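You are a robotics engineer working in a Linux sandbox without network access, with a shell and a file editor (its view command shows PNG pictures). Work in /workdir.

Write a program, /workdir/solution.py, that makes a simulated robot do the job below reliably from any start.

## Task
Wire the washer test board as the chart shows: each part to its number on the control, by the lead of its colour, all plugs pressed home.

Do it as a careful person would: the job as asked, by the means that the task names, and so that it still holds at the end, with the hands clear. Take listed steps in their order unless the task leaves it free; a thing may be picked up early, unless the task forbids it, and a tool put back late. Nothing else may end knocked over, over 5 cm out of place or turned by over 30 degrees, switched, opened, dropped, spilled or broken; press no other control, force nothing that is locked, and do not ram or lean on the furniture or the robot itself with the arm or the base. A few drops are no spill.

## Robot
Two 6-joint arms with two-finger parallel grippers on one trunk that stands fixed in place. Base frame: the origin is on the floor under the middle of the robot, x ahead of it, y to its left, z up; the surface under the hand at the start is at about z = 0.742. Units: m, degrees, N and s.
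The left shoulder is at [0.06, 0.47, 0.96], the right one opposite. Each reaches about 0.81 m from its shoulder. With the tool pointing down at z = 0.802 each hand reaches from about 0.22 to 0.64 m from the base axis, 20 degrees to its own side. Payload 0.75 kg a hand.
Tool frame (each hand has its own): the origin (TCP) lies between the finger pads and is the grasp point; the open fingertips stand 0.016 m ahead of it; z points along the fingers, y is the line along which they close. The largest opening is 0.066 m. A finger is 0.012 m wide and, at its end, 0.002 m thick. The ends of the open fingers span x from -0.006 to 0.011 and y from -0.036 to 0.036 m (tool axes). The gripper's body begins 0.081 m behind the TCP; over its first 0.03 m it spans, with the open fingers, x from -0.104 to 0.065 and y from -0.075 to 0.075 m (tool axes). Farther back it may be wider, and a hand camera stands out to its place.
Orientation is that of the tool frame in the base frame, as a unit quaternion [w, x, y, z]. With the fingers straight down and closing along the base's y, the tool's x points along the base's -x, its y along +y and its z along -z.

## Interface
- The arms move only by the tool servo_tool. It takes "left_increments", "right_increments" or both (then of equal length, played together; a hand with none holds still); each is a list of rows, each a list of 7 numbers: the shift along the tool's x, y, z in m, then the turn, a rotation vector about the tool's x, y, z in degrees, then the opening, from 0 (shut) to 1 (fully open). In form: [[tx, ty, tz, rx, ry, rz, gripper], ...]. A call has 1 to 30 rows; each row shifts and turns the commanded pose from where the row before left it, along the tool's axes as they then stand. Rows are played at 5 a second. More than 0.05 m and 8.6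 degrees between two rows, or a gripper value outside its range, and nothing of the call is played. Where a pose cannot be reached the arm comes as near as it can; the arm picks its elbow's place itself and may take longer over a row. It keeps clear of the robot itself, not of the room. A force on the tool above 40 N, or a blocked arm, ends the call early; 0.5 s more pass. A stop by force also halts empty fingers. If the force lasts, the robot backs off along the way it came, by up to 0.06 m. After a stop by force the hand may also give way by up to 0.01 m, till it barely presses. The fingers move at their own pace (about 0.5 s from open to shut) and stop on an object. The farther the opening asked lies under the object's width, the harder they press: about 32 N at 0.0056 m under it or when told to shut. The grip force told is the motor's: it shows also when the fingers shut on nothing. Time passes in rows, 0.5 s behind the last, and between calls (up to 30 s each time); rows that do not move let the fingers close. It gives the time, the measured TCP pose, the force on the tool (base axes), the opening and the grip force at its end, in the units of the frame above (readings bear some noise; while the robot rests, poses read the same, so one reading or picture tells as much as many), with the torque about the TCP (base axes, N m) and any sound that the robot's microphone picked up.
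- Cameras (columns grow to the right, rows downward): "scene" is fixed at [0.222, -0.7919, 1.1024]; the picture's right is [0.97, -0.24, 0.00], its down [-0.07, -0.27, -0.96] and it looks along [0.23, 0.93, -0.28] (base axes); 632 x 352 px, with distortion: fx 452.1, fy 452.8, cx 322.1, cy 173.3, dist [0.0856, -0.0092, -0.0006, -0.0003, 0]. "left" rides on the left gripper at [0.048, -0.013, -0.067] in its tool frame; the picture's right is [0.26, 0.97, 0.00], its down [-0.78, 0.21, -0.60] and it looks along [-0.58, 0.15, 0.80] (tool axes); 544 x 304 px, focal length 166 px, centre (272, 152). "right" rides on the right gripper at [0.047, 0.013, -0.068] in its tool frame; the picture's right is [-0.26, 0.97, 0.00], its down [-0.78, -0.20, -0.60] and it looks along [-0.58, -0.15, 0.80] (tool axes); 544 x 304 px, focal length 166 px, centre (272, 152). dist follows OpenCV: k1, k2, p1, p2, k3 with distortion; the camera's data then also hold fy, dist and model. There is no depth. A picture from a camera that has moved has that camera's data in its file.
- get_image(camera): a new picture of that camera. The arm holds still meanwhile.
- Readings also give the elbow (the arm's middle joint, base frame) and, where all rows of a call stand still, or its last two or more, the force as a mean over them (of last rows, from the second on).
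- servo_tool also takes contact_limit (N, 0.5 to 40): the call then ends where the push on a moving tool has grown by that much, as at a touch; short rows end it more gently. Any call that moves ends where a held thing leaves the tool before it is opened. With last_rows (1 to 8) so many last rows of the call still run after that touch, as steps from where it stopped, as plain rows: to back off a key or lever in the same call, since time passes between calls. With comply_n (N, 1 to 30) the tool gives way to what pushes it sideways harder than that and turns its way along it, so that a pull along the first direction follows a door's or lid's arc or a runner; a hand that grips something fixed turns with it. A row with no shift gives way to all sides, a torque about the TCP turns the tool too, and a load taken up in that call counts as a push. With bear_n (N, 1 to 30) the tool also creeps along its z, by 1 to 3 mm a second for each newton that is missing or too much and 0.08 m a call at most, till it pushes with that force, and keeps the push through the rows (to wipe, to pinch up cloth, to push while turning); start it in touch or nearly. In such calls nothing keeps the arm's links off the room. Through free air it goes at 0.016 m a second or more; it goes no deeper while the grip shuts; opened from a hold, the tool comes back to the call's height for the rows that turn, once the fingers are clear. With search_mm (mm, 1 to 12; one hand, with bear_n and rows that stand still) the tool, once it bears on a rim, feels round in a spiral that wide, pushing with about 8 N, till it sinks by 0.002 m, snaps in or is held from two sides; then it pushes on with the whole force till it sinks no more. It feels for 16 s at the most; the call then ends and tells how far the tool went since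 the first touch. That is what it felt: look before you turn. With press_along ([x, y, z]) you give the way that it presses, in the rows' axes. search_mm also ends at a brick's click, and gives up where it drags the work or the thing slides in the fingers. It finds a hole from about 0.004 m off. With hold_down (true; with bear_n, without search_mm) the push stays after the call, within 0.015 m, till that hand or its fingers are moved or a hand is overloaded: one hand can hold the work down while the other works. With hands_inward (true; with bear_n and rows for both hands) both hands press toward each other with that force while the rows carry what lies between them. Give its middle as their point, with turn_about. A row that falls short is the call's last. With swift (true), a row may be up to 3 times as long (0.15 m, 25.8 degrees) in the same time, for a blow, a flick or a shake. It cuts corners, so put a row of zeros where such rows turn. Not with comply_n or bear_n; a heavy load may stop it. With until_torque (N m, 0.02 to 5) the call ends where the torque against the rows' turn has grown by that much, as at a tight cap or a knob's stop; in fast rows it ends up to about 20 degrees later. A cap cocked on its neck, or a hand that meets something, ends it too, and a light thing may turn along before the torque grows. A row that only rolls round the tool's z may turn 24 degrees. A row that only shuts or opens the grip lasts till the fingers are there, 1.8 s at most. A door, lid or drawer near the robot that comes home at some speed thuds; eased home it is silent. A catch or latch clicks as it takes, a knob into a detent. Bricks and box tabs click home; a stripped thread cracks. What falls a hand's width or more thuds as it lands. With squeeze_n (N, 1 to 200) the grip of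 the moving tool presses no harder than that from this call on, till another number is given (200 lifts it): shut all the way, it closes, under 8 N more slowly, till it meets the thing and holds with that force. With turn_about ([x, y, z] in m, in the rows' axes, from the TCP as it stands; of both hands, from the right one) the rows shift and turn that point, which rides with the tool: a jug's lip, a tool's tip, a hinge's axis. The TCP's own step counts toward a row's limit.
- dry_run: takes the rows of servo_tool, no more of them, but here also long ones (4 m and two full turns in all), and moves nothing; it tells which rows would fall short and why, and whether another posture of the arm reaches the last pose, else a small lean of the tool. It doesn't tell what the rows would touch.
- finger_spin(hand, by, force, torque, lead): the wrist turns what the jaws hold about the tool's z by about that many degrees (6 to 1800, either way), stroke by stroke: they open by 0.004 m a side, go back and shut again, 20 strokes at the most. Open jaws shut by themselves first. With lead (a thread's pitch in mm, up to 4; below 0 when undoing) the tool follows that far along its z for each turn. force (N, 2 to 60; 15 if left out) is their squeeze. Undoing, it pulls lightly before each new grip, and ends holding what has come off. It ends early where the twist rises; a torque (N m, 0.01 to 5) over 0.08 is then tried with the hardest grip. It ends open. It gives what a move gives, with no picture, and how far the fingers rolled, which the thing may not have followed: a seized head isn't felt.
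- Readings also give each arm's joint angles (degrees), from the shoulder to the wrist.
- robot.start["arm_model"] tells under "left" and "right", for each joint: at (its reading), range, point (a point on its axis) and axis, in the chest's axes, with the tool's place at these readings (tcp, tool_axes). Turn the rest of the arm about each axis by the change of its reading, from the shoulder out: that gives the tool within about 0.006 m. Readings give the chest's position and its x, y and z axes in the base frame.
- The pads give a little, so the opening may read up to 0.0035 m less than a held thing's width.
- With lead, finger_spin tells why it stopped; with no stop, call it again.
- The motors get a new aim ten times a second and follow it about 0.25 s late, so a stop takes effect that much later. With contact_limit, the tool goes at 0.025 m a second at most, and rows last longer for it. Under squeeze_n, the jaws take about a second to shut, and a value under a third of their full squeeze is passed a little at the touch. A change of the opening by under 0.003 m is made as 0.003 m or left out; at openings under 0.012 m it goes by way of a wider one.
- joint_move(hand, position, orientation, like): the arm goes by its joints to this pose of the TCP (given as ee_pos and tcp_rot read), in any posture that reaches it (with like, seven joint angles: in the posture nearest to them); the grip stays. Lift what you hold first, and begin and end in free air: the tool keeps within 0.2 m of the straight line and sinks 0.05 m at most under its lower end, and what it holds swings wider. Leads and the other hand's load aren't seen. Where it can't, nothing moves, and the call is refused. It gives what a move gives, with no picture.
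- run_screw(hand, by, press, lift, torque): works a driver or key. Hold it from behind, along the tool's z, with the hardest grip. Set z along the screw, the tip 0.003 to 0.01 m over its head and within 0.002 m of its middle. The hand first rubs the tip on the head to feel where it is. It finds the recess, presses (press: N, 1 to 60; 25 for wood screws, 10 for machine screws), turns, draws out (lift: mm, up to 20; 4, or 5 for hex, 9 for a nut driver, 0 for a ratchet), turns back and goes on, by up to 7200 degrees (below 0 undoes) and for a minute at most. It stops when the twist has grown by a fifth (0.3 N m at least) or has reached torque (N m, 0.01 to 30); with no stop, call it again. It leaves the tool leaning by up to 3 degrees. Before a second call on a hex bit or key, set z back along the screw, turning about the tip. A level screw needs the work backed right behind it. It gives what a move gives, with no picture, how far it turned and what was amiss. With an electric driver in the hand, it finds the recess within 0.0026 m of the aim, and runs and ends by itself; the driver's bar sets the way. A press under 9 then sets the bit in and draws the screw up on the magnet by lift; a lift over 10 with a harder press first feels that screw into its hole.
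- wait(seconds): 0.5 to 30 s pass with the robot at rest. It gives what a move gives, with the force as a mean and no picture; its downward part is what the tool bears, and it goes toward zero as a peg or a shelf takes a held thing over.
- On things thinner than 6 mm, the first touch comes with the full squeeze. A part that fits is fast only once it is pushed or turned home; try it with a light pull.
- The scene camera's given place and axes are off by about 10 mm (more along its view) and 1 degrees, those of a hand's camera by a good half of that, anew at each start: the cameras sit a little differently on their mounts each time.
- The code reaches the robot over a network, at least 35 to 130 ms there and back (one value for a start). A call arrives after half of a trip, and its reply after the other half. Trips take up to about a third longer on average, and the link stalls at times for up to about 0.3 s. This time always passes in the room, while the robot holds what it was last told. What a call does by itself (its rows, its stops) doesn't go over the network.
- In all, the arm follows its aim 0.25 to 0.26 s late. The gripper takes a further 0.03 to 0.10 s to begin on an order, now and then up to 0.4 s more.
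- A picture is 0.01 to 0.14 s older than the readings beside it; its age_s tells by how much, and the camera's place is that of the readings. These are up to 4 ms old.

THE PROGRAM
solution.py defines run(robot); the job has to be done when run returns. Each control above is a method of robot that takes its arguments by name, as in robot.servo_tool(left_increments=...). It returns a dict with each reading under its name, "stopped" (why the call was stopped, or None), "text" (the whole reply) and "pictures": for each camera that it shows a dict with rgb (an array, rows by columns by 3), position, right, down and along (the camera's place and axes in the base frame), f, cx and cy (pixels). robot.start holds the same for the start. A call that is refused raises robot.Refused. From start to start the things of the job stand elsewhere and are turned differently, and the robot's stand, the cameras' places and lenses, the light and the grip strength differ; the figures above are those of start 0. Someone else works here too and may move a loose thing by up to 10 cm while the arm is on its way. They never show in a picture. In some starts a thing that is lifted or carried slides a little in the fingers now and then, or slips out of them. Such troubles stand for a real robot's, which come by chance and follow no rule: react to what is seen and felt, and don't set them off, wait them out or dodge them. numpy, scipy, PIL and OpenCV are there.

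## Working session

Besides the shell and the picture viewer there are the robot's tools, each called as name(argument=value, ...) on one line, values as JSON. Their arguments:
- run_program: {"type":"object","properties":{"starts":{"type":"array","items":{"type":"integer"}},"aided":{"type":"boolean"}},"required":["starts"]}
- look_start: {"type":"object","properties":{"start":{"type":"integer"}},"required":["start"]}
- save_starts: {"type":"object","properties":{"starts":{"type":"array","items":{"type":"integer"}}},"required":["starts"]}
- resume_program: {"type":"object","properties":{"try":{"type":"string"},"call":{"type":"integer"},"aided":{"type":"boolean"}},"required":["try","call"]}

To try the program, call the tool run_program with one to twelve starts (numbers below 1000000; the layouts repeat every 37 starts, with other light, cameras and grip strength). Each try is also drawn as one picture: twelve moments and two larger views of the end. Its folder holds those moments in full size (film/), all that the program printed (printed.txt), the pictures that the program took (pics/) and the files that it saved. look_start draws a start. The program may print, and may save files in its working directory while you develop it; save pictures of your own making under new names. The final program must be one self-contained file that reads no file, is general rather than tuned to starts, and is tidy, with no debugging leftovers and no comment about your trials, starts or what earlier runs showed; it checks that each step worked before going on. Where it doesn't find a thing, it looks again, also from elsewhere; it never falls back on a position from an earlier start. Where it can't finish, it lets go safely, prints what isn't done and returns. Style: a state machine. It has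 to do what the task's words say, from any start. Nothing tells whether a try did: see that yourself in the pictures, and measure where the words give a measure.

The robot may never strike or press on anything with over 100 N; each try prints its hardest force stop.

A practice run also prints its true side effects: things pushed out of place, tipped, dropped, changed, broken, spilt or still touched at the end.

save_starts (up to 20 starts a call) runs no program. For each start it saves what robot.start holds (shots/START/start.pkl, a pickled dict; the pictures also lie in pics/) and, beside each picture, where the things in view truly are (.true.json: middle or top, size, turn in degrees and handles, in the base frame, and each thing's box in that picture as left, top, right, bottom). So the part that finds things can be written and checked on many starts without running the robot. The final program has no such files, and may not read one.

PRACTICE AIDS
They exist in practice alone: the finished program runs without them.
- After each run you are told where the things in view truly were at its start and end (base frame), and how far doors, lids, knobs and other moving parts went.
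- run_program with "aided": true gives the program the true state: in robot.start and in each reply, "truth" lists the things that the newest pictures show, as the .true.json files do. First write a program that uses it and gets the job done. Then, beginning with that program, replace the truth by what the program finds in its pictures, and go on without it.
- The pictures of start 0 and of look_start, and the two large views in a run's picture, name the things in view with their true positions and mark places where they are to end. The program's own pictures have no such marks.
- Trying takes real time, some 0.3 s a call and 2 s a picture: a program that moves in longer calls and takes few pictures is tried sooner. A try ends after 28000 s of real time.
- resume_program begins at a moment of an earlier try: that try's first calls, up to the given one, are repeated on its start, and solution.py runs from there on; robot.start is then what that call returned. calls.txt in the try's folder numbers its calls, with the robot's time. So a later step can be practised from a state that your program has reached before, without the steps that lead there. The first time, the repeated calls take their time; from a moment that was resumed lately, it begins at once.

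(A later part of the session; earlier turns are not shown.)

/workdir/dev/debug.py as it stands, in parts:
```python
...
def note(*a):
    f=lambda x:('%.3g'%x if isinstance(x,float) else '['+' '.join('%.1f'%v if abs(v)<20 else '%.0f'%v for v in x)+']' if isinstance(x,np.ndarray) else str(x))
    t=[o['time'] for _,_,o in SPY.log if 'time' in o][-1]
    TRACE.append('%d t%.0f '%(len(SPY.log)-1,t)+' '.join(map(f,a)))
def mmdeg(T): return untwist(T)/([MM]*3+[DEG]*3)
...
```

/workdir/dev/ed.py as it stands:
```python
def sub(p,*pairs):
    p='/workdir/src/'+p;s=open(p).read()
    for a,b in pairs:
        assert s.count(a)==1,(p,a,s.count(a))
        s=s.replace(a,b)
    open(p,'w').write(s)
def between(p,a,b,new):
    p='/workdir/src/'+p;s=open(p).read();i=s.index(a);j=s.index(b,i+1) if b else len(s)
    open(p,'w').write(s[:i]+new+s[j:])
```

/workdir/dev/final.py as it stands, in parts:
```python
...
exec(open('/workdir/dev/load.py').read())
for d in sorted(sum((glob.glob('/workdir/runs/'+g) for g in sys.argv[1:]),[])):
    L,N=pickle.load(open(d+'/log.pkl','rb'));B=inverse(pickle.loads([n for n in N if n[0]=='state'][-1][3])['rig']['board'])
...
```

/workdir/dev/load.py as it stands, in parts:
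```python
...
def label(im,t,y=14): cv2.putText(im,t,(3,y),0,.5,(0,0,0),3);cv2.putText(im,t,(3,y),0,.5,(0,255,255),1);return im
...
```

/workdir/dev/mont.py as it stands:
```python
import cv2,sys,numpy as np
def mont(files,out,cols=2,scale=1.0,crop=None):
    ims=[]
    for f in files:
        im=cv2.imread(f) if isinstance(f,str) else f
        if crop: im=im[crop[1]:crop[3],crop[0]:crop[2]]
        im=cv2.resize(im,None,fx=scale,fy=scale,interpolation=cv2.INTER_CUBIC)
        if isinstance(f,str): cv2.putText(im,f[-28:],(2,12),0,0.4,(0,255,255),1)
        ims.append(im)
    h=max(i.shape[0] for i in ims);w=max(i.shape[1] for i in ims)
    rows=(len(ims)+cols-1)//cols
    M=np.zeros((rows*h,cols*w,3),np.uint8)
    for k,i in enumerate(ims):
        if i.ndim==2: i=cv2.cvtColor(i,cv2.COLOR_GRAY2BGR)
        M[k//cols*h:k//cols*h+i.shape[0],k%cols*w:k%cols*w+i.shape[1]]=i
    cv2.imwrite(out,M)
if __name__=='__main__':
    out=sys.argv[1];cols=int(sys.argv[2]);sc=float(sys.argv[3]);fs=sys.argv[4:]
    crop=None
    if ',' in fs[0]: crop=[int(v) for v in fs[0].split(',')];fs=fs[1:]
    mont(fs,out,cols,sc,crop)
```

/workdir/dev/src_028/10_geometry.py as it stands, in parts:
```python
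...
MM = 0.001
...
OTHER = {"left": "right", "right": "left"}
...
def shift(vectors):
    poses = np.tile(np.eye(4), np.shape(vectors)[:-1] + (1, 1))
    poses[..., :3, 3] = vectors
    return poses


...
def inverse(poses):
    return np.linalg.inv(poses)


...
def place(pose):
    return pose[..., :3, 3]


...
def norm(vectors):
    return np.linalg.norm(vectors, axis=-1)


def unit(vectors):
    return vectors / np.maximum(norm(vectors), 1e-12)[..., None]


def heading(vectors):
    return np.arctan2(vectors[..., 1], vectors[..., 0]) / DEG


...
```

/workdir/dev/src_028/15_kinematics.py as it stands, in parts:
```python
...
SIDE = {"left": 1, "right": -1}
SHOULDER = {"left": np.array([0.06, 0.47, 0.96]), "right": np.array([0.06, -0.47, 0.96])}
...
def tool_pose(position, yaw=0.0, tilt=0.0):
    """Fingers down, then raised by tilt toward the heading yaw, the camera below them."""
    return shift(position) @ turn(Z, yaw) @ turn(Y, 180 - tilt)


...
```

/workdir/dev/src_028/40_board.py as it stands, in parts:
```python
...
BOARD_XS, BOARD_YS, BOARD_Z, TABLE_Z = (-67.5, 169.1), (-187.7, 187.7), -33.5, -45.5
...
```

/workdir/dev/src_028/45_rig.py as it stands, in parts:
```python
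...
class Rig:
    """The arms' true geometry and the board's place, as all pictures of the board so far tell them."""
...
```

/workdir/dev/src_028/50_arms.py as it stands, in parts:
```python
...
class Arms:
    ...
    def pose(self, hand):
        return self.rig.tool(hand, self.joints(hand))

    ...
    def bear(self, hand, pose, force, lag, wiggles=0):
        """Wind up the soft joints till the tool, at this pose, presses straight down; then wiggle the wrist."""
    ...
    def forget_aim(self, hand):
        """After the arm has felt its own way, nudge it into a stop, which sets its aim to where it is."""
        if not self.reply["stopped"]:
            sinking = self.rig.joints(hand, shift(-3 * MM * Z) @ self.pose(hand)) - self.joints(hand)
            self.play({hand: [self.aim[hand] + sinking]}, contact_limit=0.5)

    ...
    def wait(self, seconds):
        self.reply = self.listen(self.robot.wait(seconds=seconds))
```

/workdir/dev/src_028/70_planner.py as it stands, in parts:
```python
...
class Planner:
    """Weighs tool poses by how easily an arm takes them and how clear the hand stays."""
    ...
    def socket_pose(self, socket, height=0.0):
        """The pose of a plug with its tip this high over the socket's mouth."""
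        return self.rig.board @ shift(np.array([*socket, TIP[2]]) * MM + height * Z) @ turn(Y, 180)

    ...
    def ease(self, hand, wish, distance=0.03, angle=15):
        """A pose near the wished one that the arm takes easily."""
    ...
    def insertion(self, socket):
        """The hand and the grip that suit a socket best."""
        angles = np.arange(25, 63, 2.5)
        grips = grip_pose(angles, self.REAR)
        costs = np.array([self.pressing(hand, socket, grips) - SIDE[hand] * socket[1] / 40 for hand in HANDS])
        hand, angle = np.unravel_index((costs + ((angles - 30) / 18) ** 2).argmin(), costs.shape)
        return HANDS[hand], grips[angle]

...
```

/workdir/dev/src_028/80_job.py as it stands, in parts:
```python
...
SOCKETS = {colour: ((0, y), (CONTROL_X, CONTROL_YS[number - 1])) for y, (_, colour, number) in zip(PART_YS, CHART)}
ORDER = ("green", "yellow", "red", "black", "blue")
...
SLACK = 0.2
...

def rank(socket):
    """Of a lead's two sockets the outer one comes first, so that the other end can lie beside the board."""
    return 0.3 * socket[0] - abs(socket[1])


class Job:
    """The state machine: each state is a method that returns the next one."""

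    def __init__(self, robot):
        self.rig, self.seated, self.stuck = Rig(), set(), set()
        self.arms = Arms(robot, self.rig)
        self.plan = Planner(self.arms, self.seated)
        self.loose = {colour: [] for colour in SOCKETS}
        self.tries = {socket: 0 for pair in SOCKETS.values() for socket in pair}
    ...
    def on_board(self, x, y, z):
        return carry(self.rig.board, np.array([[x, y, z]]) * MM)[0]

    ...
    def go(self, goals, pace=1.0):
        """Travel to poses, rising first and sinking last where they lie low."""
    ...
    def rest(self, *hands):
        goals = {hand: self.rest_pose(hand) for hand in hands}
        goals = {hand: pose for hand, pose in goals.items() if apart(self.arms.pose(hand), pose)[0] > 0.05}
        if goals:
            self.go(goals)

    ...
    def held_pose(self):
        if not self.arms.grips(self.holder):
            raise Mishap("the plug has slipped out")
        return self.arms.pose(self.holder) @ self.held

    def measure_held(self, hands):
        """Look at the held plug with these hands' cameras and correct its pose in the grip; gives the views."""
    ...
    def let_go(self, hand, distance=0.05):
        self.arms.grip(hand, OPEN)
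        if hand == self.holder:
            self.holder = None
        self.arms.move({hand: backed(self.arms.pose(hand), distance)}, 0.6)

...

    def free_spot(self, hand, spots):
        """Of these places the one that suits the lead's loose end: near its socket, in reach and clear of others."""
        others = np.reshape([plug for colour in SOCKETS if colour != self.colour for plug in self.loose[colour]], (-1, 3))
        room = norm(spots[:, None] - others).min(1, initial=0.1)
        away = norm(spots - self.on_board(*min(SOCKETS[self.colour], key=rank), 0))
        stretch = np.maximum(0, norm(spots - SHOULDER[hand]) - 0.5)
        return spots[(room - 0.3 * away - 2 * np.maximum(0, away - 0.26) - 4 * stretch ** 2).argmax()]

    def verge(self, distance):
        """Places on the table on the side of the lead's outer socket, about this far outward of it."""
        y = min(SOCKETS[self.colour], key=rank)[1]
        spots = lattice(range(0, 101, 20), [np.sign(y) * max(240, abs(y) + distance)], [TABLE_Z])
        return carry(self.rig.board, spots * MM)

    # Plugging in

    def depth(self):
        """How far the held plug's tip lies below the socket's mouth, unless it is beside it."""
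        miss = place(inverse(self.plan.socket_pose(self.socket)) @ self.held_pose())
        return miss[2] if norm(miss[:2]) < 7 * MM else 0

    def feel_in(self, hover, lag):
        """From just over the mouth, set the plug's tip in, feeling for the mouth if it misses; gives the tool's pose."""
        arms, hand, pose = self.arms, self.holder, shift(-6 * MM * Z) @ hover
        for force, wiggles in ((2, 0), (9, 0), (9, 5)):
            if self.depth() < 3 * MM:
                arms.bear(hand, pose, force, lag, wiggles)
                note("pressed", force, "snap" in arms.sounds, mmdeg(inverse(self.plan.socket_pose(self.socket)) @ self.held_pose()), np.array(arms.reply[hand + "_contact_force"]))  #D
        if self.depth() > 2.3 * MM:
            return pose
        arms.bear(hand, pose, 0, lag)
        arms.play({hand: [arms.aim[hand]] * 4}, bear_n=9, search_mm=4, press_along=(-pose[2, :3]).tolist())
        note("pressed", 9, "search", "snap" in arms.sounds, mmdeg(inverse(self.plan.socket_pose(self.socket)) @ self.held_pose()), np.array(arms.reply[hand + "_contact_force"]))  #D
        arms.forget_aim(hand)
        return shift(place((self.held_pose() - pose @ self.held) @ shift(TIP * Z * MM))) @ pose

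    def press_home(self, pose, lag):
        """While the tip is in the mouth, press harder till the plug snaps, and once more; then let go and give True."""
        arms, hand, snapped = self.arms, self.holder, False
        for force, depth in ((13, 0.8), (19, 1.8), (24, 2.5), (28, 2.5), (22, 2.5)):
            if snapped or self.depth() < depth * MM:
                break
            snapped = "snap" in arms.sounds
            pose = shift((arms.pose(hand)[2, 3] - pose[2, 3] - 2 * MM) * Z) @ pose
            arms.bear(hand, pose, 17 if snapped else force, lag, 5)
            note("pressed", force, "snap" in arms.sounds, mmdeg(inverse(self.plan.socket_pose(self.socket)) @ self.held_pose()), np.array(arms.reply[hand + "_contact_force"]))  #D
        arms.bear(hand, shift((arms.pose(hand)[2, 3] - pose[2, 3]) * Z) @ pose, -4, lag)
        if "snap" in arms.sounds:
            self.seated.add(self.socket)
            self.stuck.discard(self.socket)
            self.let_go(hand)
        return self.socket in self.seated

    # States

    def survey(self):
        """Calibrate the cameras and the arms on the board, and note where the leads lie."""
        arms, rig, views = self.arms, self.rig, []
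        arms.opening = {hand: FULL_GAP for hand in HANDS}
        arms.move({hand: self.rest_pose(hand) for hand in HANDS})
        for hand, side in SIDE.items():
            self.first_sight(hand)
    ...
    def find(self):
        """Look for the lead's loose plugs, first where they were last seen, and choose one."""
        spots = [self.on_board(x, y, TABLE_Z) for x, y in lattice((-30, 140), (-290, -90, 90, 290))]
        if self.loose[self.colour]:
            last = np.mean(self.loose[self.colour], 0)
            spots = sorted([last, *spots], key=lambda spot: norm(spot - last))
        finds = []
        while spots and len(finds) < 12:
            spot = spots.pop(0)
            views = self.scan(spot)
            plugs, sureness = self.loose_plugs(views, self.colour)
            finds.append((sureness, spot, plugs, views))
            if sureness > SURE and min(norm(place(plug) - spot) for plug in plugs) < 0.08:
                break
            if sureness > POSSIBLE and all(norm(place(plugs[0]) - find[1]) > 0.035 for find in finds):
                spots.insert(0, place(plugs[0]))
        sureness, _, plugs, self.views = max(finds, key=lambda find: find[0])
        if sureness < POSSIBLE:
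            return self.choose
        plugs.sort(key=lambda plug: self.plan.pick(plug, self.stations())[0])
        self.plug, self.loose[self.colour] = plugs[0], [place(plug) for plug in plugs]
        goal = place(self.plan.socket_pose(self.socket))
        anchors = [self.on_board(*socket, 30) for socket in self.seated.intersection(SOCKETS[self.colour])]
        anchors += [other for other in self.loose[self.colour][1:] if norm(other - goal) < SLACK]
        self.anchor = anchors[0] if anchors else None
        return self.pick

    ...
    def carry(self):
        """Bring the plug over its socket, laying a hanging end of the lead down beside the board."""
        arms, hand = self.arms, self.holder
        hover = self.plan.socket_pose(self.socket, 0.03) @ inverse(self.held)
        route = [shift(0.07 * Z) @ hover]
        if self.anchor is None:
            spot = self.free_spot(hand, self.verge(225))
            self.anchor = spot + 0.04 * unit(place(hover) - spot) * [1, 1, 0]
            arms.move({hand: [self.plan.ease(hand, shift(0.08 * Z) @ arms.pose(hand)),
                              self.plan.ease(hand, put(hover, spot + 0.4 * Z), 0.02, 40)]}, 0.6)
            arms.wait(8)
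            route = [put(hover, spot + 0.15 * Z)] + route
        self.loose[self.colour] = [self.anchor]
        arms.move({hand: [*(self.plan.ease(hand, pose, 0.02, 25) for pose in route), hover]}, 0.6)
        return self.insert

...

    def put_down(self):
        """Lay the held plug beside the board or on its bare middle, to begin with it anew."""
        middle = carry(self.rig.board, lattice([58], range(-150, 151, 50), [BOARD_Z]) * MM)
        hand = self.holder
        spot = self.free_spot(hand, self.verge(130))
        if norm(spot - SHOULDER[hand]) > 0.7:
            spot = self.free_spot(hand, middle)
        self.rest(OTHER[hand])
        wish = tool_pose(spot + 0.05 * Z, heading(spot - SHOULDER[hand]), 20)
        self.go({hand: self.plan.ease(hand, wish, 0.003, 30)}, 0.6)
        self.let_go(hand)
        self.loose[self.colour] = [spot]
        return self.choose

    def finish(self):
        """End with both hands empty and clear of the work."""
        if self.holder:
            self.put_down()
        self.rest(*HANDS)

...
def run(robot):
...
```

```bash
cd /workdir && cat > dev/pic.py <<'E'
"""pic.py out cols scale crop run:idx ... : raw pictures by log index (last picture at or before idx)"""
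exec(open('/workdir/dev/load.py').read())
out,cols,s,crop=sys.argv[1],int(sys.argv[2]),float(sys.argv[3]),[int(v) for v in sys.argv[4].split(',')];ims=[];C={}
for a in sys.argv[5:]:
    if ':' in a: run,a=a.split(':')
    if run not in C: C={run:pickle.load(open(f'runs/{run}/log.pkl','rb'))[0]}
    L=C[run];i=int(a)
    while not L[i][2].get('pictures'): i-=1
    c,p=list(L[i][2]['pictures'].items())[-1];im=cv2.imdecode(p['rgb'],1)[crop[1]:crop[3],crop[0]:crop[2],::-1]
    im=((im/255)**.7*255).astype(np.uint8)
    ims.append(label(cv2.resize(im,None,fx=s,fy=s,interpolation=cv2.INTER_CUBIC),f'{run[9:]}:{i} {c[0]}'))
mont(ims,out,cols)
E
python3 dev/pic.py view/a.png 3 2 170,70,390,260 028_start38:422 436 461 145 028_start39:404 028_start41:393 028_start37:603 028_start38:264 028_start70:443
```

```text
(no output)
```

View /workdir/view/a.png

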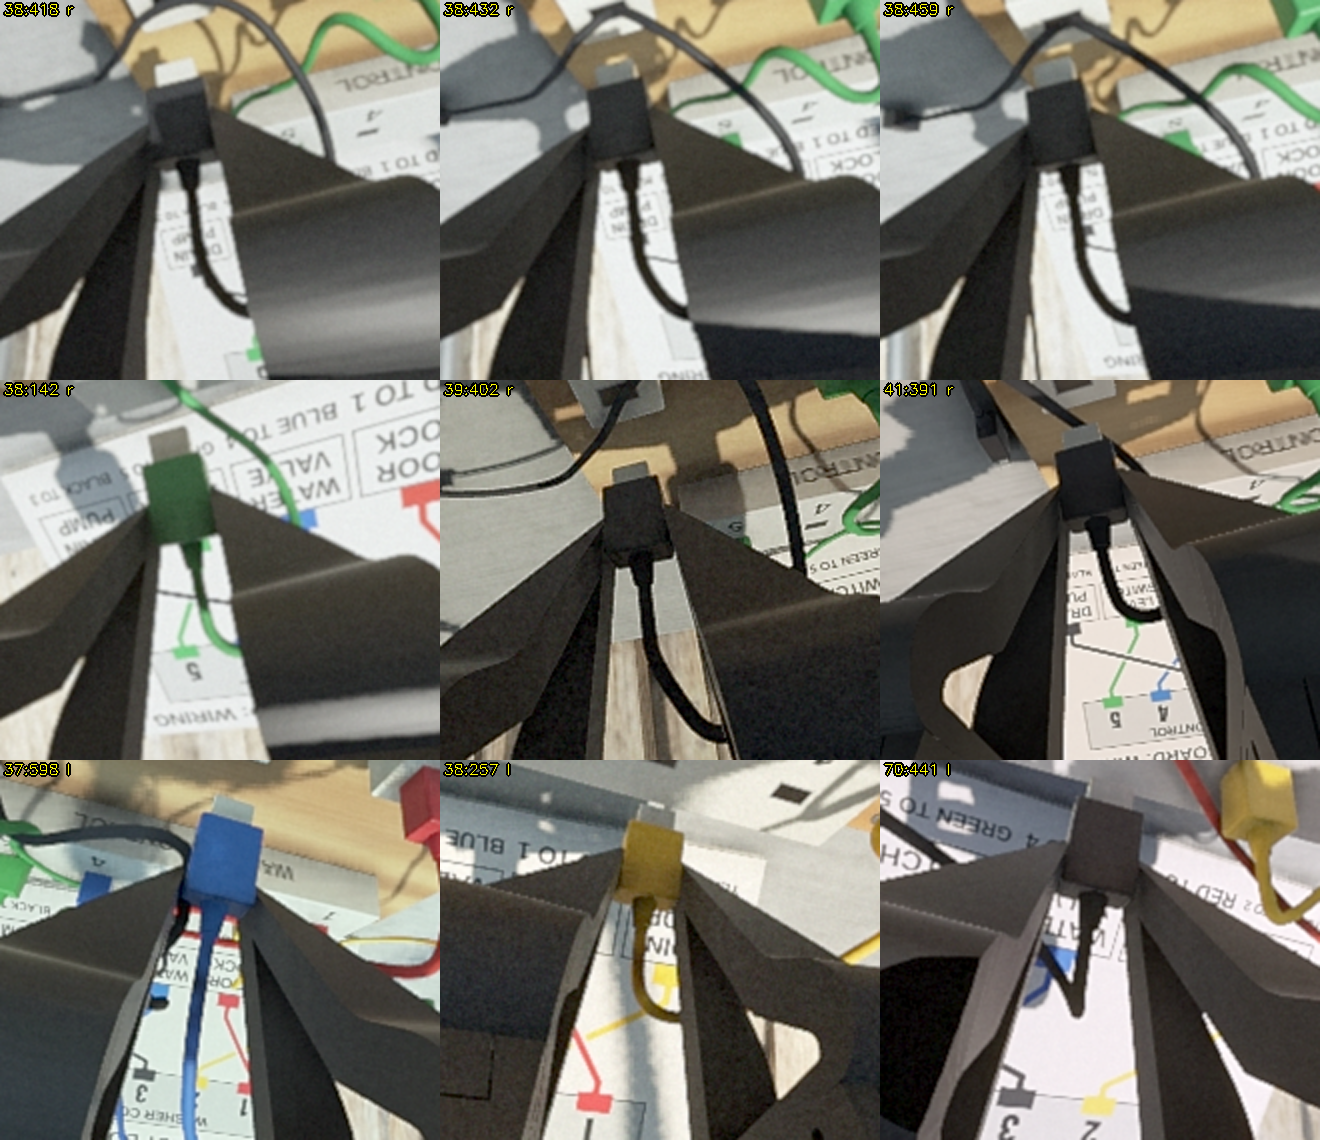

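```bash
cd /workdir && cat > dev/tails.py <<'E'
"""tails.py runs: for each lay-down: hand place at the wait, tail there, and tail when next looked for"""
exec(open('/workdir/dev/load.py').read())
for d in sorted(sum((glob.glob('/workdir/runs/'+g) for g in sys.argv[1:]),[])):
    L,N=pickle.load(open(d+'/log.pkl','rb'));S=[n for n in N if n[0]=='state'];B=inverse(pickle.loads(S[-1][3])['rig']['board']);o=''
    for i,(n,k,r) in enumerate(L):
        if n!='wait' or k['seconds']<5: continue
        j=pickle.loads([s for s in S if s[2]<i][-1][3]);c=j['job']['colour'];h=j['job']['holder']
        f=lambda p:((B@np.r_[p,1])[:3]*1000).round().astype(int)
        nxt=[s[2] for s in S if s[2]>i and s[1]=='pick']
        T=[f(t['centre']) for t in L[nxt[0]][2].get('truth') or [] if t['name']==c+' plug' and t.get('tilt',0)>12] if nxt else []
        o+=f" {c[:3]}{h[0]} {f(r[h+'_ee_pos'])[:2]}>{T[0] if T else None}"
    print(d[14:],' '.join(o.split()).replace('[ ','['))
E
python3 dev/tails.py '028_*'
```

```text
028_start37 grer [73 -304]>[108 -301 -35] yell [97 369]>[119 353 -34] redl [97 296]>[94 215 -28] blar [-5 -381]>[5 -391 -39] blul [-5 -267]>[61 -134 -15]
028_start38 grer [71 -303]>[88 -308 -35] yell [1 371]>[58 360 -39] redl [-4 302]>[33 361 -36] blar [-5 -374]>[97 -259 -36] blur [19 -287]>[64 -275 -39]
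028_start39 grer [60 -291]>[72 -295 -38] redl [99 308]>[142 214 -36] blar [3 -363]>[99 -254 -35] blur [99 -270]>[170 -223 -34]
028_start41 grer [62 -298]>[70 -301 -40] yell [-2 374]>[58 353 -40] redl [101 302]>[139 219 -40] blar [1 -373]>[105 -219 -39] blur [102 -277]>[167 -207 -33]
028_start70 grer [82 -298]>[98 -288 -40] yell [3 368]>[61 364 -37] redl [0 291]>[14 238 -36] blar [7 -377]>[18 -392 -40] blul [-20 -260]>[91 -169 -19]
028_start72 grer [71 -305]>[74 -307 -40] yell [2 373]>[51 374 -36] redl [98 304]>[88 308 -36] blar [-13 -370]>[0 -252 -33] blur [69 -285]>[115 -271 -38]
```

```bash
cd /workdir && cat > /tmp/e.py <<'E'
exec(open('/workdir/dev/ed.py').read())
between('80_job.py','def rank(','class Job','')
between('80_job.py','    def free_spot(','    # Plugging in','''    def rank(self, socket):
        """Of a lead's sockets the one farther to its hand's side comes first: the other end is to lie out there."""
        return 0.3 * socket[0] - SIDE[self.plan.insertion(socket)[0]] * socket[1]

    def root(self):
        """Where the lead is plugged in already, if it is."""
        sockets = self.seated.intersection(SOCKETS[self.colour])
        return self.on_board(*sockets.pop(), 30) if sockets else None

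    def free_spot(self, aside):
        """A place on the table this far (mm) to the holder's side, in easy reach and clear of the other leads."""
        spots = np.array([self.on_board(x, SIDE[self.holder] * aside, TABLE_Z) for x in range(-20, 101, 20)])
        others = [plug for colour in SOCKETS if colour != self.colour for plug in self.loose[colour]]
        room = norm(spots[:, None] - np.reshape(others, (-1, 3))).min(1, initial=0.1)
        away, stretch = norm(spots - self.on_board(*self.socket, 0)), norm(spots - SHOULDER[self.holder])
        return spots[(room - 0.3 * away - 4 * np.maximum(0, stretch - 0.5) ** 2).argmax()]

''')
sub('80_job.py',("key=rank)","key=self.rank)"),
('''        goal = place(self.plan.socket_pose(self.socket))
        anchors = [self.on_board(*socket, 30) for socket in self.seated.intersection(SOCKETS[self.colour])]
        anchors += [other for other in self.loose[self.colour][1:] if norm(other - goal) < SLACK]
        self.anchor = anchors[0] if anchors else None
''','''        self.anchor = self.root()
        if len(plugs) > 1 and norm(place(plugs[1]) - self.on_board(*self.socket, 0)) < SLACK:
            self.anchor = place(plugs[1])
'''),
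('''            spot = self.free_spot(hand, self.verge(225))
            self.anchor = spot + 0.04 * unit(place(hover) - spot) * [1, 1, 0]
''','''            spot = self.free_spot(min(420, SIDE[hand] * self.socket[1] + 320))
            foot = self.on_board(*self.socket, TABLE_Z)
            self.anchor = foot + 0.22 * unit(spot - foot) + 0.03 * X
'''),
("arms.wait(8)","arms.wait(6)"),
("route = [shift(0.07 * Z) @ hover]","route = [shift(0.06 * Z) @ hover]"),
('''        arms.forget_aim(hand)
''','''        arms.forget_aim(hand)
        self.measure_held([hand])
'''),
)
between('80_job.py','    def press_home(','    # States','''    def press_home(self, pose, lag):
        """While the tip is in the mouth, press harder till the plug snaps, and once more; then let go and give True."""
        arms, hand = self.arms, self.holder

        def press(force, wiggles=5):
            sunk = arms.pose(hand)[2, 3] - pose[2, 3] - 2 * MM * (force > 0)
            arms.bear(hand, shift(sunk * Z) @ pose, force, lag, wiggles)
            if force > 0: note("pressed", force, "snap" in arms.sounds, mmdeg(inverse(self.plan.socket_pose(self.socket)) @ self.held_pose()), np.array(arms.reply[hand + "_contact_force"]))  #D

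        for force, depth in ((13, 0.8), (19, 1.8), (24, 2.5), (28, 2.5), (16, 2.5)):
            if "snap" not in arms.sounds and depth * MM < self.depth() < 12 * MM:
                press(force)
        if "snap" in arms.sounds:
            press(18)
        press(-4, 0)
        if "snap" in arms.sounds:
            self.seated.add(self.socket)
            self.stuck.discard(self.socket)
            self.let_go(hand)
        return self.socket in self.seated

''')
between('80_job.py','    def put_down(','    def finish(','''    def put_down(self):
        """Lay the held plug beside the board, or on its bare middle if the lead is too short, to begin anew."""
        hand, spot, root = self.holder, self.free_spot(245), self.root()
        if root is not None and norm(spot - root) > 0.27:
            spot = self.on_board(55, -100 * SIDE[hand], BOARD_Z)
        self.rest(OTHER[hand])
        wish = tool_pose(spot + 0.05 * Z, heading(spot - SHOULDER[hand]), 20)
        self.go({hand: self.plan.ease(hand, wish, 0.01, 30)}, 0.6)
        self.let_go(hand)
        self.loose[self.colour] = [spot]
        return self.choose

''')
E
python3 /tmp/e.py; python3 dev/build.py --debug; cat > /tmp/t.py <<'E'
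exec(open('/workdir/dev/load.py').read())
B=pickle.load(open('dev/boards.pkl','rb'))
rig=Rig();pl=Planner(type('A',(),{'rig':rig})(),set())
for s,b in B.items():
    rig.board=b;print(s,place(b)[:2].round(2),round(heading(b[:,0])),' '.join(''.join(pl.insertion(so)[0][0] for so in SOCKETS[c]) for c in ORDER),end=' | ')
E
python3 /tmp/t.py; python3 dev/mont.py view/a.png 2 1 $(for s in 4 27 36 19; do ls shots/$s/pics/*scene.png; done)
```

```text
1532 lines
0 [0.39 0.07] 4 rr ll ll rl lr | 1 [0.46 0.04] 8 rr ll ll rl lr | 2 [ 0.34 -0.05] -2 rr ll ll rr rr | 3 [0.39 0.05] -2 rr ll ll rl lr | 4 [ 0.3  -0.08] 0 rr ll ll rr rr | 5 [0.38 0.02] -2 rr ll ll rl lr | 6 [ 0.45 -0.04] -4 rr ll ll rr rr | 7 [0.35 0.02] -2 rr ll ll rl rr | 8 [0.43 0.  ] 1 rr ll ll rl lr | 9 [ 0.41 -0.02] 2 rr ll ll rr rr | 10 [ 0.35 -0.13] -9 rr lr ll rr rr | 11 [0.32 0.01] 2 rr ll ll rl lr | 12 [ 0.44 -0.03] 4 rr ll ll rr rr | 13 [ 0.34 -0.04] -5 rr ll ll rr rr | 14 [0.33 0.01] -4 rr ll ll rl rr | 15 [0.32 0.03] 6 rr ll ll rl lr | 16 [0.43 0.  ] 3 rr ll ll rr rr | 17 [ 0.41 -0.06] -8 rr lr ll rr rr | 18 [ 0.43 -0.02] 8 rr ll ll rr rr | 19 [0.35 0.07] -1 rr ll ll rl lr | 20 [0.45 0.03] 1 rr ll ll rl lr | 21 [ 0.45 -0.03] -8 rr ll ll rr rr | 22 [0.44 0.09] 5 rr ll ll rl ll | 23 [0.36 0.05] 7 rr ll ll rl lr | 24 [0.34 0.  ] 5 rr ll ll rl lr | 25 [ 0.38 -0.01] 9 rr ll ll rr lr | 26 [ 0.38 -0.09] 1 rr lr ll rr rr | 27 [ 0.44 -0.09] -7 rr lr ll rr rr | 28 [ 0.36 -0.  ] 1 rr ll ll rr lr | 29 [0.39 0.  ] 11 rr ll ll rl lr | 30 [ 0.37 -0.04] -4 rr ll ll rr rr | 31 [ 0.35 -0.09] -4 rr lr ll rr rr | 32 [ 0.36 -0.07] 4 rr ll ll rr rr | 33 [0.43 0.05] 5 rr ll ll rl lr | 34 [0.36 0.1 ] 7 rr ll ll rl ll | 35 [0.44 0.  ] 0 rr ll ll rl lr | 36 [0.38 0.11] 2 rr ll ll rl ll | 
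```

View /workdir/view/a.png

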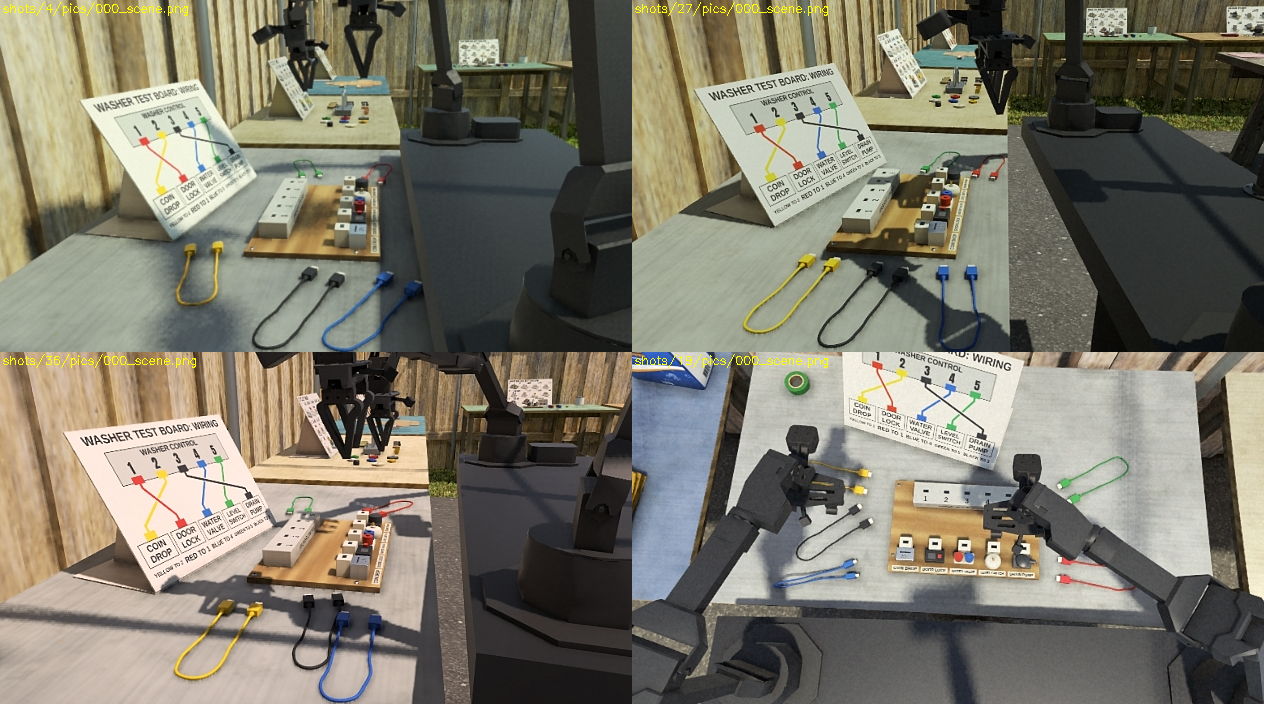

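run_program(starts=[59,73,47,64,57,43,54], aided=true)

```text
start 59: the program ran to its end; ended at 3606 s after 2059 calls; force stops 12, the hardest at 47 N; side effects: none; picture: runs/029_start59/film.png
truly, at the start (base frame, m): yellow lead middle [0.487, 0.47, 0.737]; yellow plug middle [0.526, 0.373, 0.739], turned -147.0 degrees; yellow plug middle [0.567, 0.4, 0.739], turned -142.0 degrees; red lead middle [0.416, -0.292, 0.735]; red plug middle [0.43, -0.187, 0.739], turned -21.0 degrees; red plug middle [0.474, -0.204, 0.739], turned -21.0 degrees; blue lead middle [0.261, 0.42, 0.735]; blue plug middle [0.314, 0.328, 0.739], turned -137.0 degrees; blue plug middle [0.349, 0.361, 0.739], turned -137.0 degrees; green lead middle [0.638, -0.241, 0.735]; green plug middle [0.626, -0.136, 0.739], turned -7.0 degrees; green plug middle [0.674, -0.142, 0.739], turned -7.0 degrees; black lead middle [0.459, 0.483, 0.737]; black plug middle [0.417, 0.385, 0.739], turned 168.0 degrees; black plug middle [0.458, 0.379, 0.739], turned 165.0 degrees
truly, at the end (base frame, m): yellow lead middle [0.493, 0.24, 0.862]; yellow plug middle [0.424, 0.244, 0.791], turned 97.0 degrees; yellow plug middle [0.567, 0.169, 0.791], turned 97.0 degrees; red lead middle [0.52, 0.153, 0.808]; red plug middle [0.432, 0.172, 0.79], turned -83.0 degrees; red plug middle [0.561, 0.22, 0.79], turned 97.0 degrees; blue lead middle [0.523, 0.118, 0.805]; blue plug middle [0.58, 0.065, 0.79], turned 99.0 degrees; blue plug middle [0.441, 0.101, 0.79], turned 96.0 degrees; green lead middle [0.485, -0.042, 0.793]; green plug middle [0.449, 0.029, 0.79], turned 95.0 degrees; green plug middle [0.513, -0.087, 0.751], turned -84.0 degrees; black lead middle [0.524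, 0.053, 0.822]; black plug middle [0.458, -0.042, 0.79], turned 96.0 degrees; black plug middle [0.574, 0.117, 0.79], turned 97.0 degrees
In meet: stopped in row 19 (left hand): the held thing left the tool; the commanded pose is now the measured one
In meet: stopped in row 9 (right hand): the force on the tool passed its limit at 40 N (the readings are from after the stop); the commanded pose is now the measured one
In meet: stopped in row 9 (right hand): the arm was blocked; the commanded pose is now the measured one
In meet: stopped in row 5 (right hand): the force on the tool passed its limit at 40 N (the readings are from after the stop); the commanded pose is now the measured one
In put_down: stopped in row 7 (right hand): the force on the tool passed its limit at 40 N (the readings are from after the stop); the commanded pose is now the measured one
In put_down: stopped in row 6 (right hand): the force on the tool passed its limit at 40 N (the readings are from after the stop); the commanded pose is now the measured one
In put_down: stopped in row 5 (right hand): the force on the tool passed its limit at 47 N (the readings are from after the stop); the commanded pose is now the measured one
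In put_down: stopped in row 5 (right hand): the force on the tool passed its limit at 42 N (the readings are from after the stop); the commanded pose is now the measured one
In put_down: stopped in row 5 (right hand): the force on the tool passed its limit at 47 N (the readings are from after the stop); the commanded pose is now the measured one
In put_down: stopped in row 5 (right hand): the force on the tool passed its limit at 46 N (the readings are from after the stop); the commanded pose is now the measured one
In put_down: stopped in row 5 (right hand): the force on the tool passed its limit at 44 N (the readings are from after the stop); the commanded pose is now the measured one
In put_down: stopped in row 5 (right hand): the force on the tool passed its limit at 40 N (the readings are from after the stop); the commanded pose is now the measured one
In put_down: stopped in row 5 (right hand): the force on the tool passed its limit at 40 N (the readings are from after the stop); the commanded pose is now the measured one
In inspect: stopped in row 5 (right hand): the force on the tool passed its limit at 40 N (the readings are from after the stop); the commanded pose is now the measured one
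Not done: the green lead is not plugged into control 5.
real 5342 s, cpu 232 s, pics 557

start 73: the program ran to its end; ended at 1011 s after 628 calls; force stops 0; side effects: none; picture: runs/029_start73/film.png
truly, at the start (base frame, m): yellow lead middle [0.51, 0.508, 0.746]; yellow plug middle [0.49, 0.404, 0.749], turned -178.0 degrees; yellow plug middle [0.538, 0.406, 0.749], turned -178.0 degrees; red lead middle [0.342, -0.271, 0.746]; red plug middle [0.368, -0.168, 0.749], turned -27.0 degrees; red plug middle [0.41, -0.19, 0.749], turned -27.0 degrees; blue lead middle [0.319, 0.503, 0.746]; blue plug middle [0.301, 0.398, 0.749], turned -177.0 degrees; blue plug middle [0.349, 0.401, 0.749], turned -177.0 degrees; green lead middle [0.609, -0.248, 0.746]; green plug middle [0.565, -0.152, 0.749], turned 11.0 degrees; green plug middle [0.612, -0.143, 0.749], turned 11.0 degrees; black lead middle [0.376, 0.449, 0.746]; black plug middle [0.372, 0.339, 0.749], turned -160.0 degrees; black plug middle [0.416, 0.356, 0.749], turned -160.0 degrees; wiring chart middle [0.739, 0.159, 0.876], turned -99.0 degrees
truly, at the end (base frame, m): yellow lead middle [0.475, 0.234, 0.831]; yellow plug middle [0.38, 0.248, 0.801], turned 92.0 degrees; yellow plug middle [0.518, 0.164, 0.801], turned 94.0 degrees; red lead middle [0.475, 0.171, 0.829]; red plug middle [0.383, 0.177, 0.801], turned -86.0 degrees; red plug middle [0.515, 0.216, 0.801], turned 94.0 degrees; blue lead middle [0.473, 0.125, 0.836]; blue plug middle [0.523, 0.06, 0.801], turned 94.0 degrees; blue plug middle [0.387, 0.104, 0.801], turned 93.0 degrees; green lead middle [0.483, -0.001, 0.808]; green plug middle [0.391, 0.032, 0.801], turned 93.0 degrees; green plug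 middle [0.527, 0.008, 0.801], turned 93.0 degrees; black lead middle [0.436, 0.026, 0.848]; black plug middle [0.521, 0.112, 0.801], turned -86.0 degrees; black plug middle [0.395, -0.039, 0.801], turned -87.0 degrees
real 1462 s, cpu 80 s, pics 171

start 47: the program ran to its end; ended at 980 s after 567 calls; force stops 1, the hardest at 40 N; side effects: none; picture: runs/029_start47/film.png
truly, at the start (base frame, m): yellow lead middle [0.62, 0.223, 0.75]; yellow plug middle [0.55, 0.144, 0.754], turned 152.0 degrees; yellow plug middle [0.592, 0.121, 0.754], turned 152.0 degrees; red lead middle [0.279, -0.443, 0.75]; red plug middle [0.289, -0.338, 0.754], turned -18.0 degrees; red plug middle [0.334, -0.353, 0.754], turned -18.0 degrees; blue lead middle [0.355, 0.229, 0.75]; blue plug middle [0.302, 0.137, 0.754], turned 163.0 degrees; blue plug middle [0.348, 0.123, 0.754], turned 163.0 degrees; green lead middle [0.491, -0.482, 0.75]; green plug middle [0.427, -0.398, 0.754], turned 24.0 degrees; green plug middle [0.47, -0.378, 0.754], turned 24.0 degrees; black lead middle [0.439, 0.262, 0.75]; black plug middle [0.4, 0.163, 0.754], turned 171.0 degrees; black plug middle [0.448, 0.156, 0.754], turned 171.0 degrees; wiring chart middle [0.73, -0.093, 0.88], turned -105.0 degrees
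truly, at the end (base frame, m): yellow lead middle [0.464, -0.01, 0.815]; yellow plug middle [0.372, 0.027, 0.805], turned 83.0 degrees; yellow plug middle [0.494, -0.081, 0.805], turned 83.0 degrees; red lead middle [0.467, -0.058, 0.829]; red plug middle [0.363, -0.044, 0.805], turned -96.0 degrees; red plug middle [0.501, -0.029, 0.806], turned 83.0 degrees; blue lead middle [0.437, -0.163, 0.827]; blue plug middle [0.481, -0.183, 0.805], turned -97.0 degrees; blue plug middle [0.355, -0.116, 0.805], turned -97.0 degrees; green lead middle [0.431, -0.236, 0.812]; green plug middle [0.346, -0.187, 0.805], turned 83.0 degrees; green plug middle [0.475, -0.236, 0.805], turned 83.0 degrees; black lead middle [0.414, -0.211, 0.816]; black plug middle [0.488, -0.132, 0.805], turned 82.0 degrees; black plug middle [0.338, -0.258, 0.807], turned -97.0 degrees
In pick: stopped in row 1 (right hand): the force on the tool passed its limit at 40 N (the readings are from after the stop); the commanded pose is now the measured one
real 1374 s, cpu 77 s, pics 159

start 64: the program ran to its end; ended at 1276 s after 797 calls; force stops 0; side effects: none; picture: runs/029_start64/film.png
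truly, at the start (base frame, m): yellow lead middle [0.66, 0.229, 0.738]; yellow plug middle [0.609, 0.136, 0.742], turned 164.0 degrees; yellow plug middle [0.655, 0.123, 0.742], turned 164.0 degrees; red lead middle [0.285, -0.392, 0.738]; red plug middle [0.291, -0.286, 0.742], turned -16.0 degrees; red plug middle [0.337, -0.3, 0.742], turned -16.0 degrees; blue lead middle [0.391, 0.264, 0.738]; blue plug middle [0.367, 0.16, 0.742], turned -179.0 degrees; blue plug middle [0.415, 0.161, 0.742], turned -179.0 degrees; green lead middle [0.417, -0.422, 0.738]; green plug middle [0.426, -0.317, 0.742], turned -18.0 degrees; green plug middle [0.472, -0.332, 0.742], turned -18.0 degrees; black lead middle [0.545, 0.256, 0.738]; black plug middle [0.488, 0.166, 0.742], turned 160.0 degrees; black plug middle [0.533, 0.15, 0.742], turned 160.0 degrees; wiring chart middle [0.756, -0.239, 0.868], turned -114.0 degrees
truly, at the end (base frame, m): yellow lead middle [0.549, -0.005, 0.805]; yellow plug middle [0.457, 0.058, 0.793], turned 82.0 degrees; yellow plug middle [0.58, -0.049, 0.794], turned 84.0 degrees; red lead middle [0.522, 0.026, 0.834]; red plug middle [0.449, -0.013, 0.793], turned -97.0 degrees; red plug middle [0.586, 0.005, 0.794], turned -97.0 degrees; blue lead middle [0.526, -0.13, 0.821]; blue plug middle [0.568, -0.151, 0.794], turned -97.0 degrees; blue plug middle [0.441, -0.085, 0.793], turned -96.0 degrees; green lead middle [0.508, -0.211, 0.806]; green plug middle [0.562, -0.203, 0.793], turned -98.0 degrees; green plug middle [0.433, -0.156, 0.793], turned 84.0 degrees; black lead middle [0.503, -0.175, 0.814]; black plug middle [0.425, -0.228, 0.793], turned -97.0 degrees; black plug middle [0.574, -0.1, 0.793], turned 83.0 degrees
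real 1946 s, cpu 103 s, pics 224

start 57: the program ran to its end; ended at 908 s after 577 calls; force stops 0; side effects: none; picture: runs/029_start57/film.png
truly, at the start (base frame, m): yellow lead middle [0.507, 0.317, 0.752]; yellow plug middle [0.507, 0.211, 0.756], turned -167.0 degrees; yellow plug middle [0.553, 0.222, 0.756], turned -167.0 degrees; red lead middle [0.273, -0.378, 0.752]; red plug middle [0.279, -0.272, 0.756], turned -16.0 degrees; red plug middle [0.325, -0.286, 0.756], turned -16.0 degrees; blue lead middle [0.273, 0.336, 0.752]; blue plug middle [0.304, 0.234, 0.756], turned -150.0 degrees; blue plug middle [0.346, 0.259, 0.756], turned -150.0 degrees; green lead middle [0.6, -0.381, 0.752]; green plug middle [0.519, -0.313, 0.756], turned 37.0 degrees; green plug middle [0.557, -0.285, 0.756], turned 37.0 degrees; black lead middle [0.4, 0.323, 0.752]; black plug middle [0.401, 0.217, 0.756], turned -166.0 degrees; black plug middle [0.448, 0.229, 0.756], turned -166.0 degrees; wiring chart middle [0.7, -0.069, 0.882], turned -91.0 degrees
truly, at the end (base frame, m): yellow lead middle [0.486, 0.082, 0.824]; yellow plug middle [0.395, 0.117, 0.807], turned 92.0 degrees; yellow plug middle [0.532, 0.029, 0.807], turned 92.0 degrees; red lead middle [0.468, 0.068, 0.812]; red plug middle [0.398, 0.045, 0.807], turned -89.0 degrees; red plug middle [0.531, 0.081, 0.807], turned 92.0 degrees; blue lead middle [0.485, -0.061, 0.866]; blue plug middle [0.4, -0.027, 0.807], turned 93.0 degrees; blue plug middle [0.536, -0.075, 0.807], turned -90.0 degrees; green lead middle [0.492, -0.136, 0.813]; green plug middle [0.402, -0.099, 0.807], turned 91.0 degrees; green plug middle [0.537, -0.127, 0.807], turned 92.0 degrees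; black lead middle [0.463, -0.102, 0.83]; black plug middle [0.534, -0.023, 0.807], turned 92.0 degrees; black plug middle [0.405, -0.171, 0.807], turned -88.0 degrees
real 1336 s, cpu 76 s, pics 159

start 43: the program ran to its end; ended at 1169 s after 661 calls; force stops 0; side effects: none; picture: runs/029_start43/film.png
truly, at the start (base frame, m): yellow lead middle [0.657, 0.336, 0.745]; yellow plug middle [0.623, 0.236, 0.748], turned 174.0 degrees; yellow plug middle [0.671, 0.231, 0.748], turned 174.0 degrees; red lead middle [0.314, -0.378, 0.745]; red plug middle [0.334, -0.274, 0.748], turned -24.0 degrees; red plug middle [0.378, -0.293, 0.748], turned -24.0 degrees; blue lead middle [0.514, 0.386, 0.745]; blue plug middle [0.464, 0.293, 0.748], turned 165.0 degrees; blue plug middle [0.511, 0.28, 0.748], turned 165.0 degrees; green lead middle [0.539, -0.375, 0.745]; green plug middle [0.566, -0.272, 0.748], turned -28.0 degrees; green plug middle [0.609, -0.295, 0.748], turned -28.0 degrees; black lead middle [0.493, 0.31, 0.75]; black plug middle [0.477, 0.208, 0.748], turned -177.0 degrees; black plug middle [0.525, 0.21, 0.748], turned -177.0 degrees
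truly, at the end (base frame, m): yellow lead middle [0.555, 0.11, 0.827]; yellow plug middle [0.458, 0.119, 0.799], turned 86.0 degrees; yellow plug middle [0.586, 0.018, 0.8], turned -94.0 degrees; red lead middle [0.52, 0.035, 0.812]; red plug middle [0.589, 0.07, 0.8], turned 84.0 degrees; red plug middle [0.453, 0.047, 0.799], turned -94.0 degrees; blue lead middle [0.499, -0.109, 0.851]; blue plug middle [0.448, -0.025, 0.799], turned -94.0 degrees; blue plug middle [0.578, -0.086, 0.8], turned -95.0 degrees; green lead middle [0.53, -0.14, 0.806]; green plug middle [0.443, -0.097, 0.8], turned 86.0 degrees; green plug middle [0.574, -0.138, 0.8], turned 87.0 degrees; black lead middle [0.527, -0.126, 0.826]; black plug middle [0.438, -0.168, 0.801], turned -96.0 degrees; black plug middle [0.582, -0.034, 0.799], turned 86.0 degrees
real 1628 s, cpu 79 s, pics 178

start 54: the program ran to its end; ended at 1091 s after 663 calls; force stops 0; side effects: none; picture: runs/029_start54/film.png
truly, at the start (base frame, m): yellow lead middle [0.609, 0.254, 0.747]; yellow plug middle [0.604, 0.148, 0.75], turned -169.0 degrees; yellow plug middle [0.651, 0.157, 0.75], turned -169.0 degrees; red lead middle [0.4, -0.405, 0.748]; red plug middle [0.341, -0.315, 0.75], turned 20.0 degrees; red plug middle [0.388, -0.302, 0.75], turned 22.0 degrees; blue lead middle [0.386, 0.299, 0.747]; blue plug middle [0.347, 0.2, 0.75], turned 172.0 degrees; blue plug middle [0.395, 0.194, 0.75], turned 172.0 degrees; green lead middle [0.443, -0.446, 0.748]; green plug middle [0.471, -0.344, 0.751], turned -27.0 degrees; green plug middle [0.509, -0.365, 0.75], turned -26.0 degrees; black lead middle [0.524, 0.252, 0.747]; black plug middle [0.49, 0.152, 0.75], turned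 174.0 degrees; black plug middle [0.537, 0.147, 0.75], turned 174.0 degrees
truly, at the end (base frame, m): yellow lead middle [0.533, 0.017, 0.815]; yellow plug middle [0.442, 0.075, 0.802], turned 82.0 degrees; yellow plug middle [0.564, -0.031, 0.805], turned 83.0 degrees; red lead middle [0.499, 0.028, 0.808]; red plug middle [0.572, 0.02, 0.802], turned 83.0 degrees; red plug middle [0.434, 0.003, 0.802], turned 82.0 degrees; blue lead middle [0.503, -0.084, 0.817]; blue plug middle [0.553, -0.135, 0.802], turned -97.0 degrees; blue plug middle [0.426, -0.068, 0.802], turned -97.0 degrees; green lead middle [0.524, -0.143, 0.823]; green plug middle [0.547, -0.187, 0.802], turned 84.0 degrees; green plug middle [0.417, -0.14, 0.802], turned 84.0 degrees; black lead middle [0.49, -0.141, 0.819]; black plug middle [0.409, -0.211, 0.802], turned -97.0 degrees; black plug middle [0.559, -0.084, 0.802], turned -98.0 degrees
real 1598 s, cpu 88 s, pics 189
```

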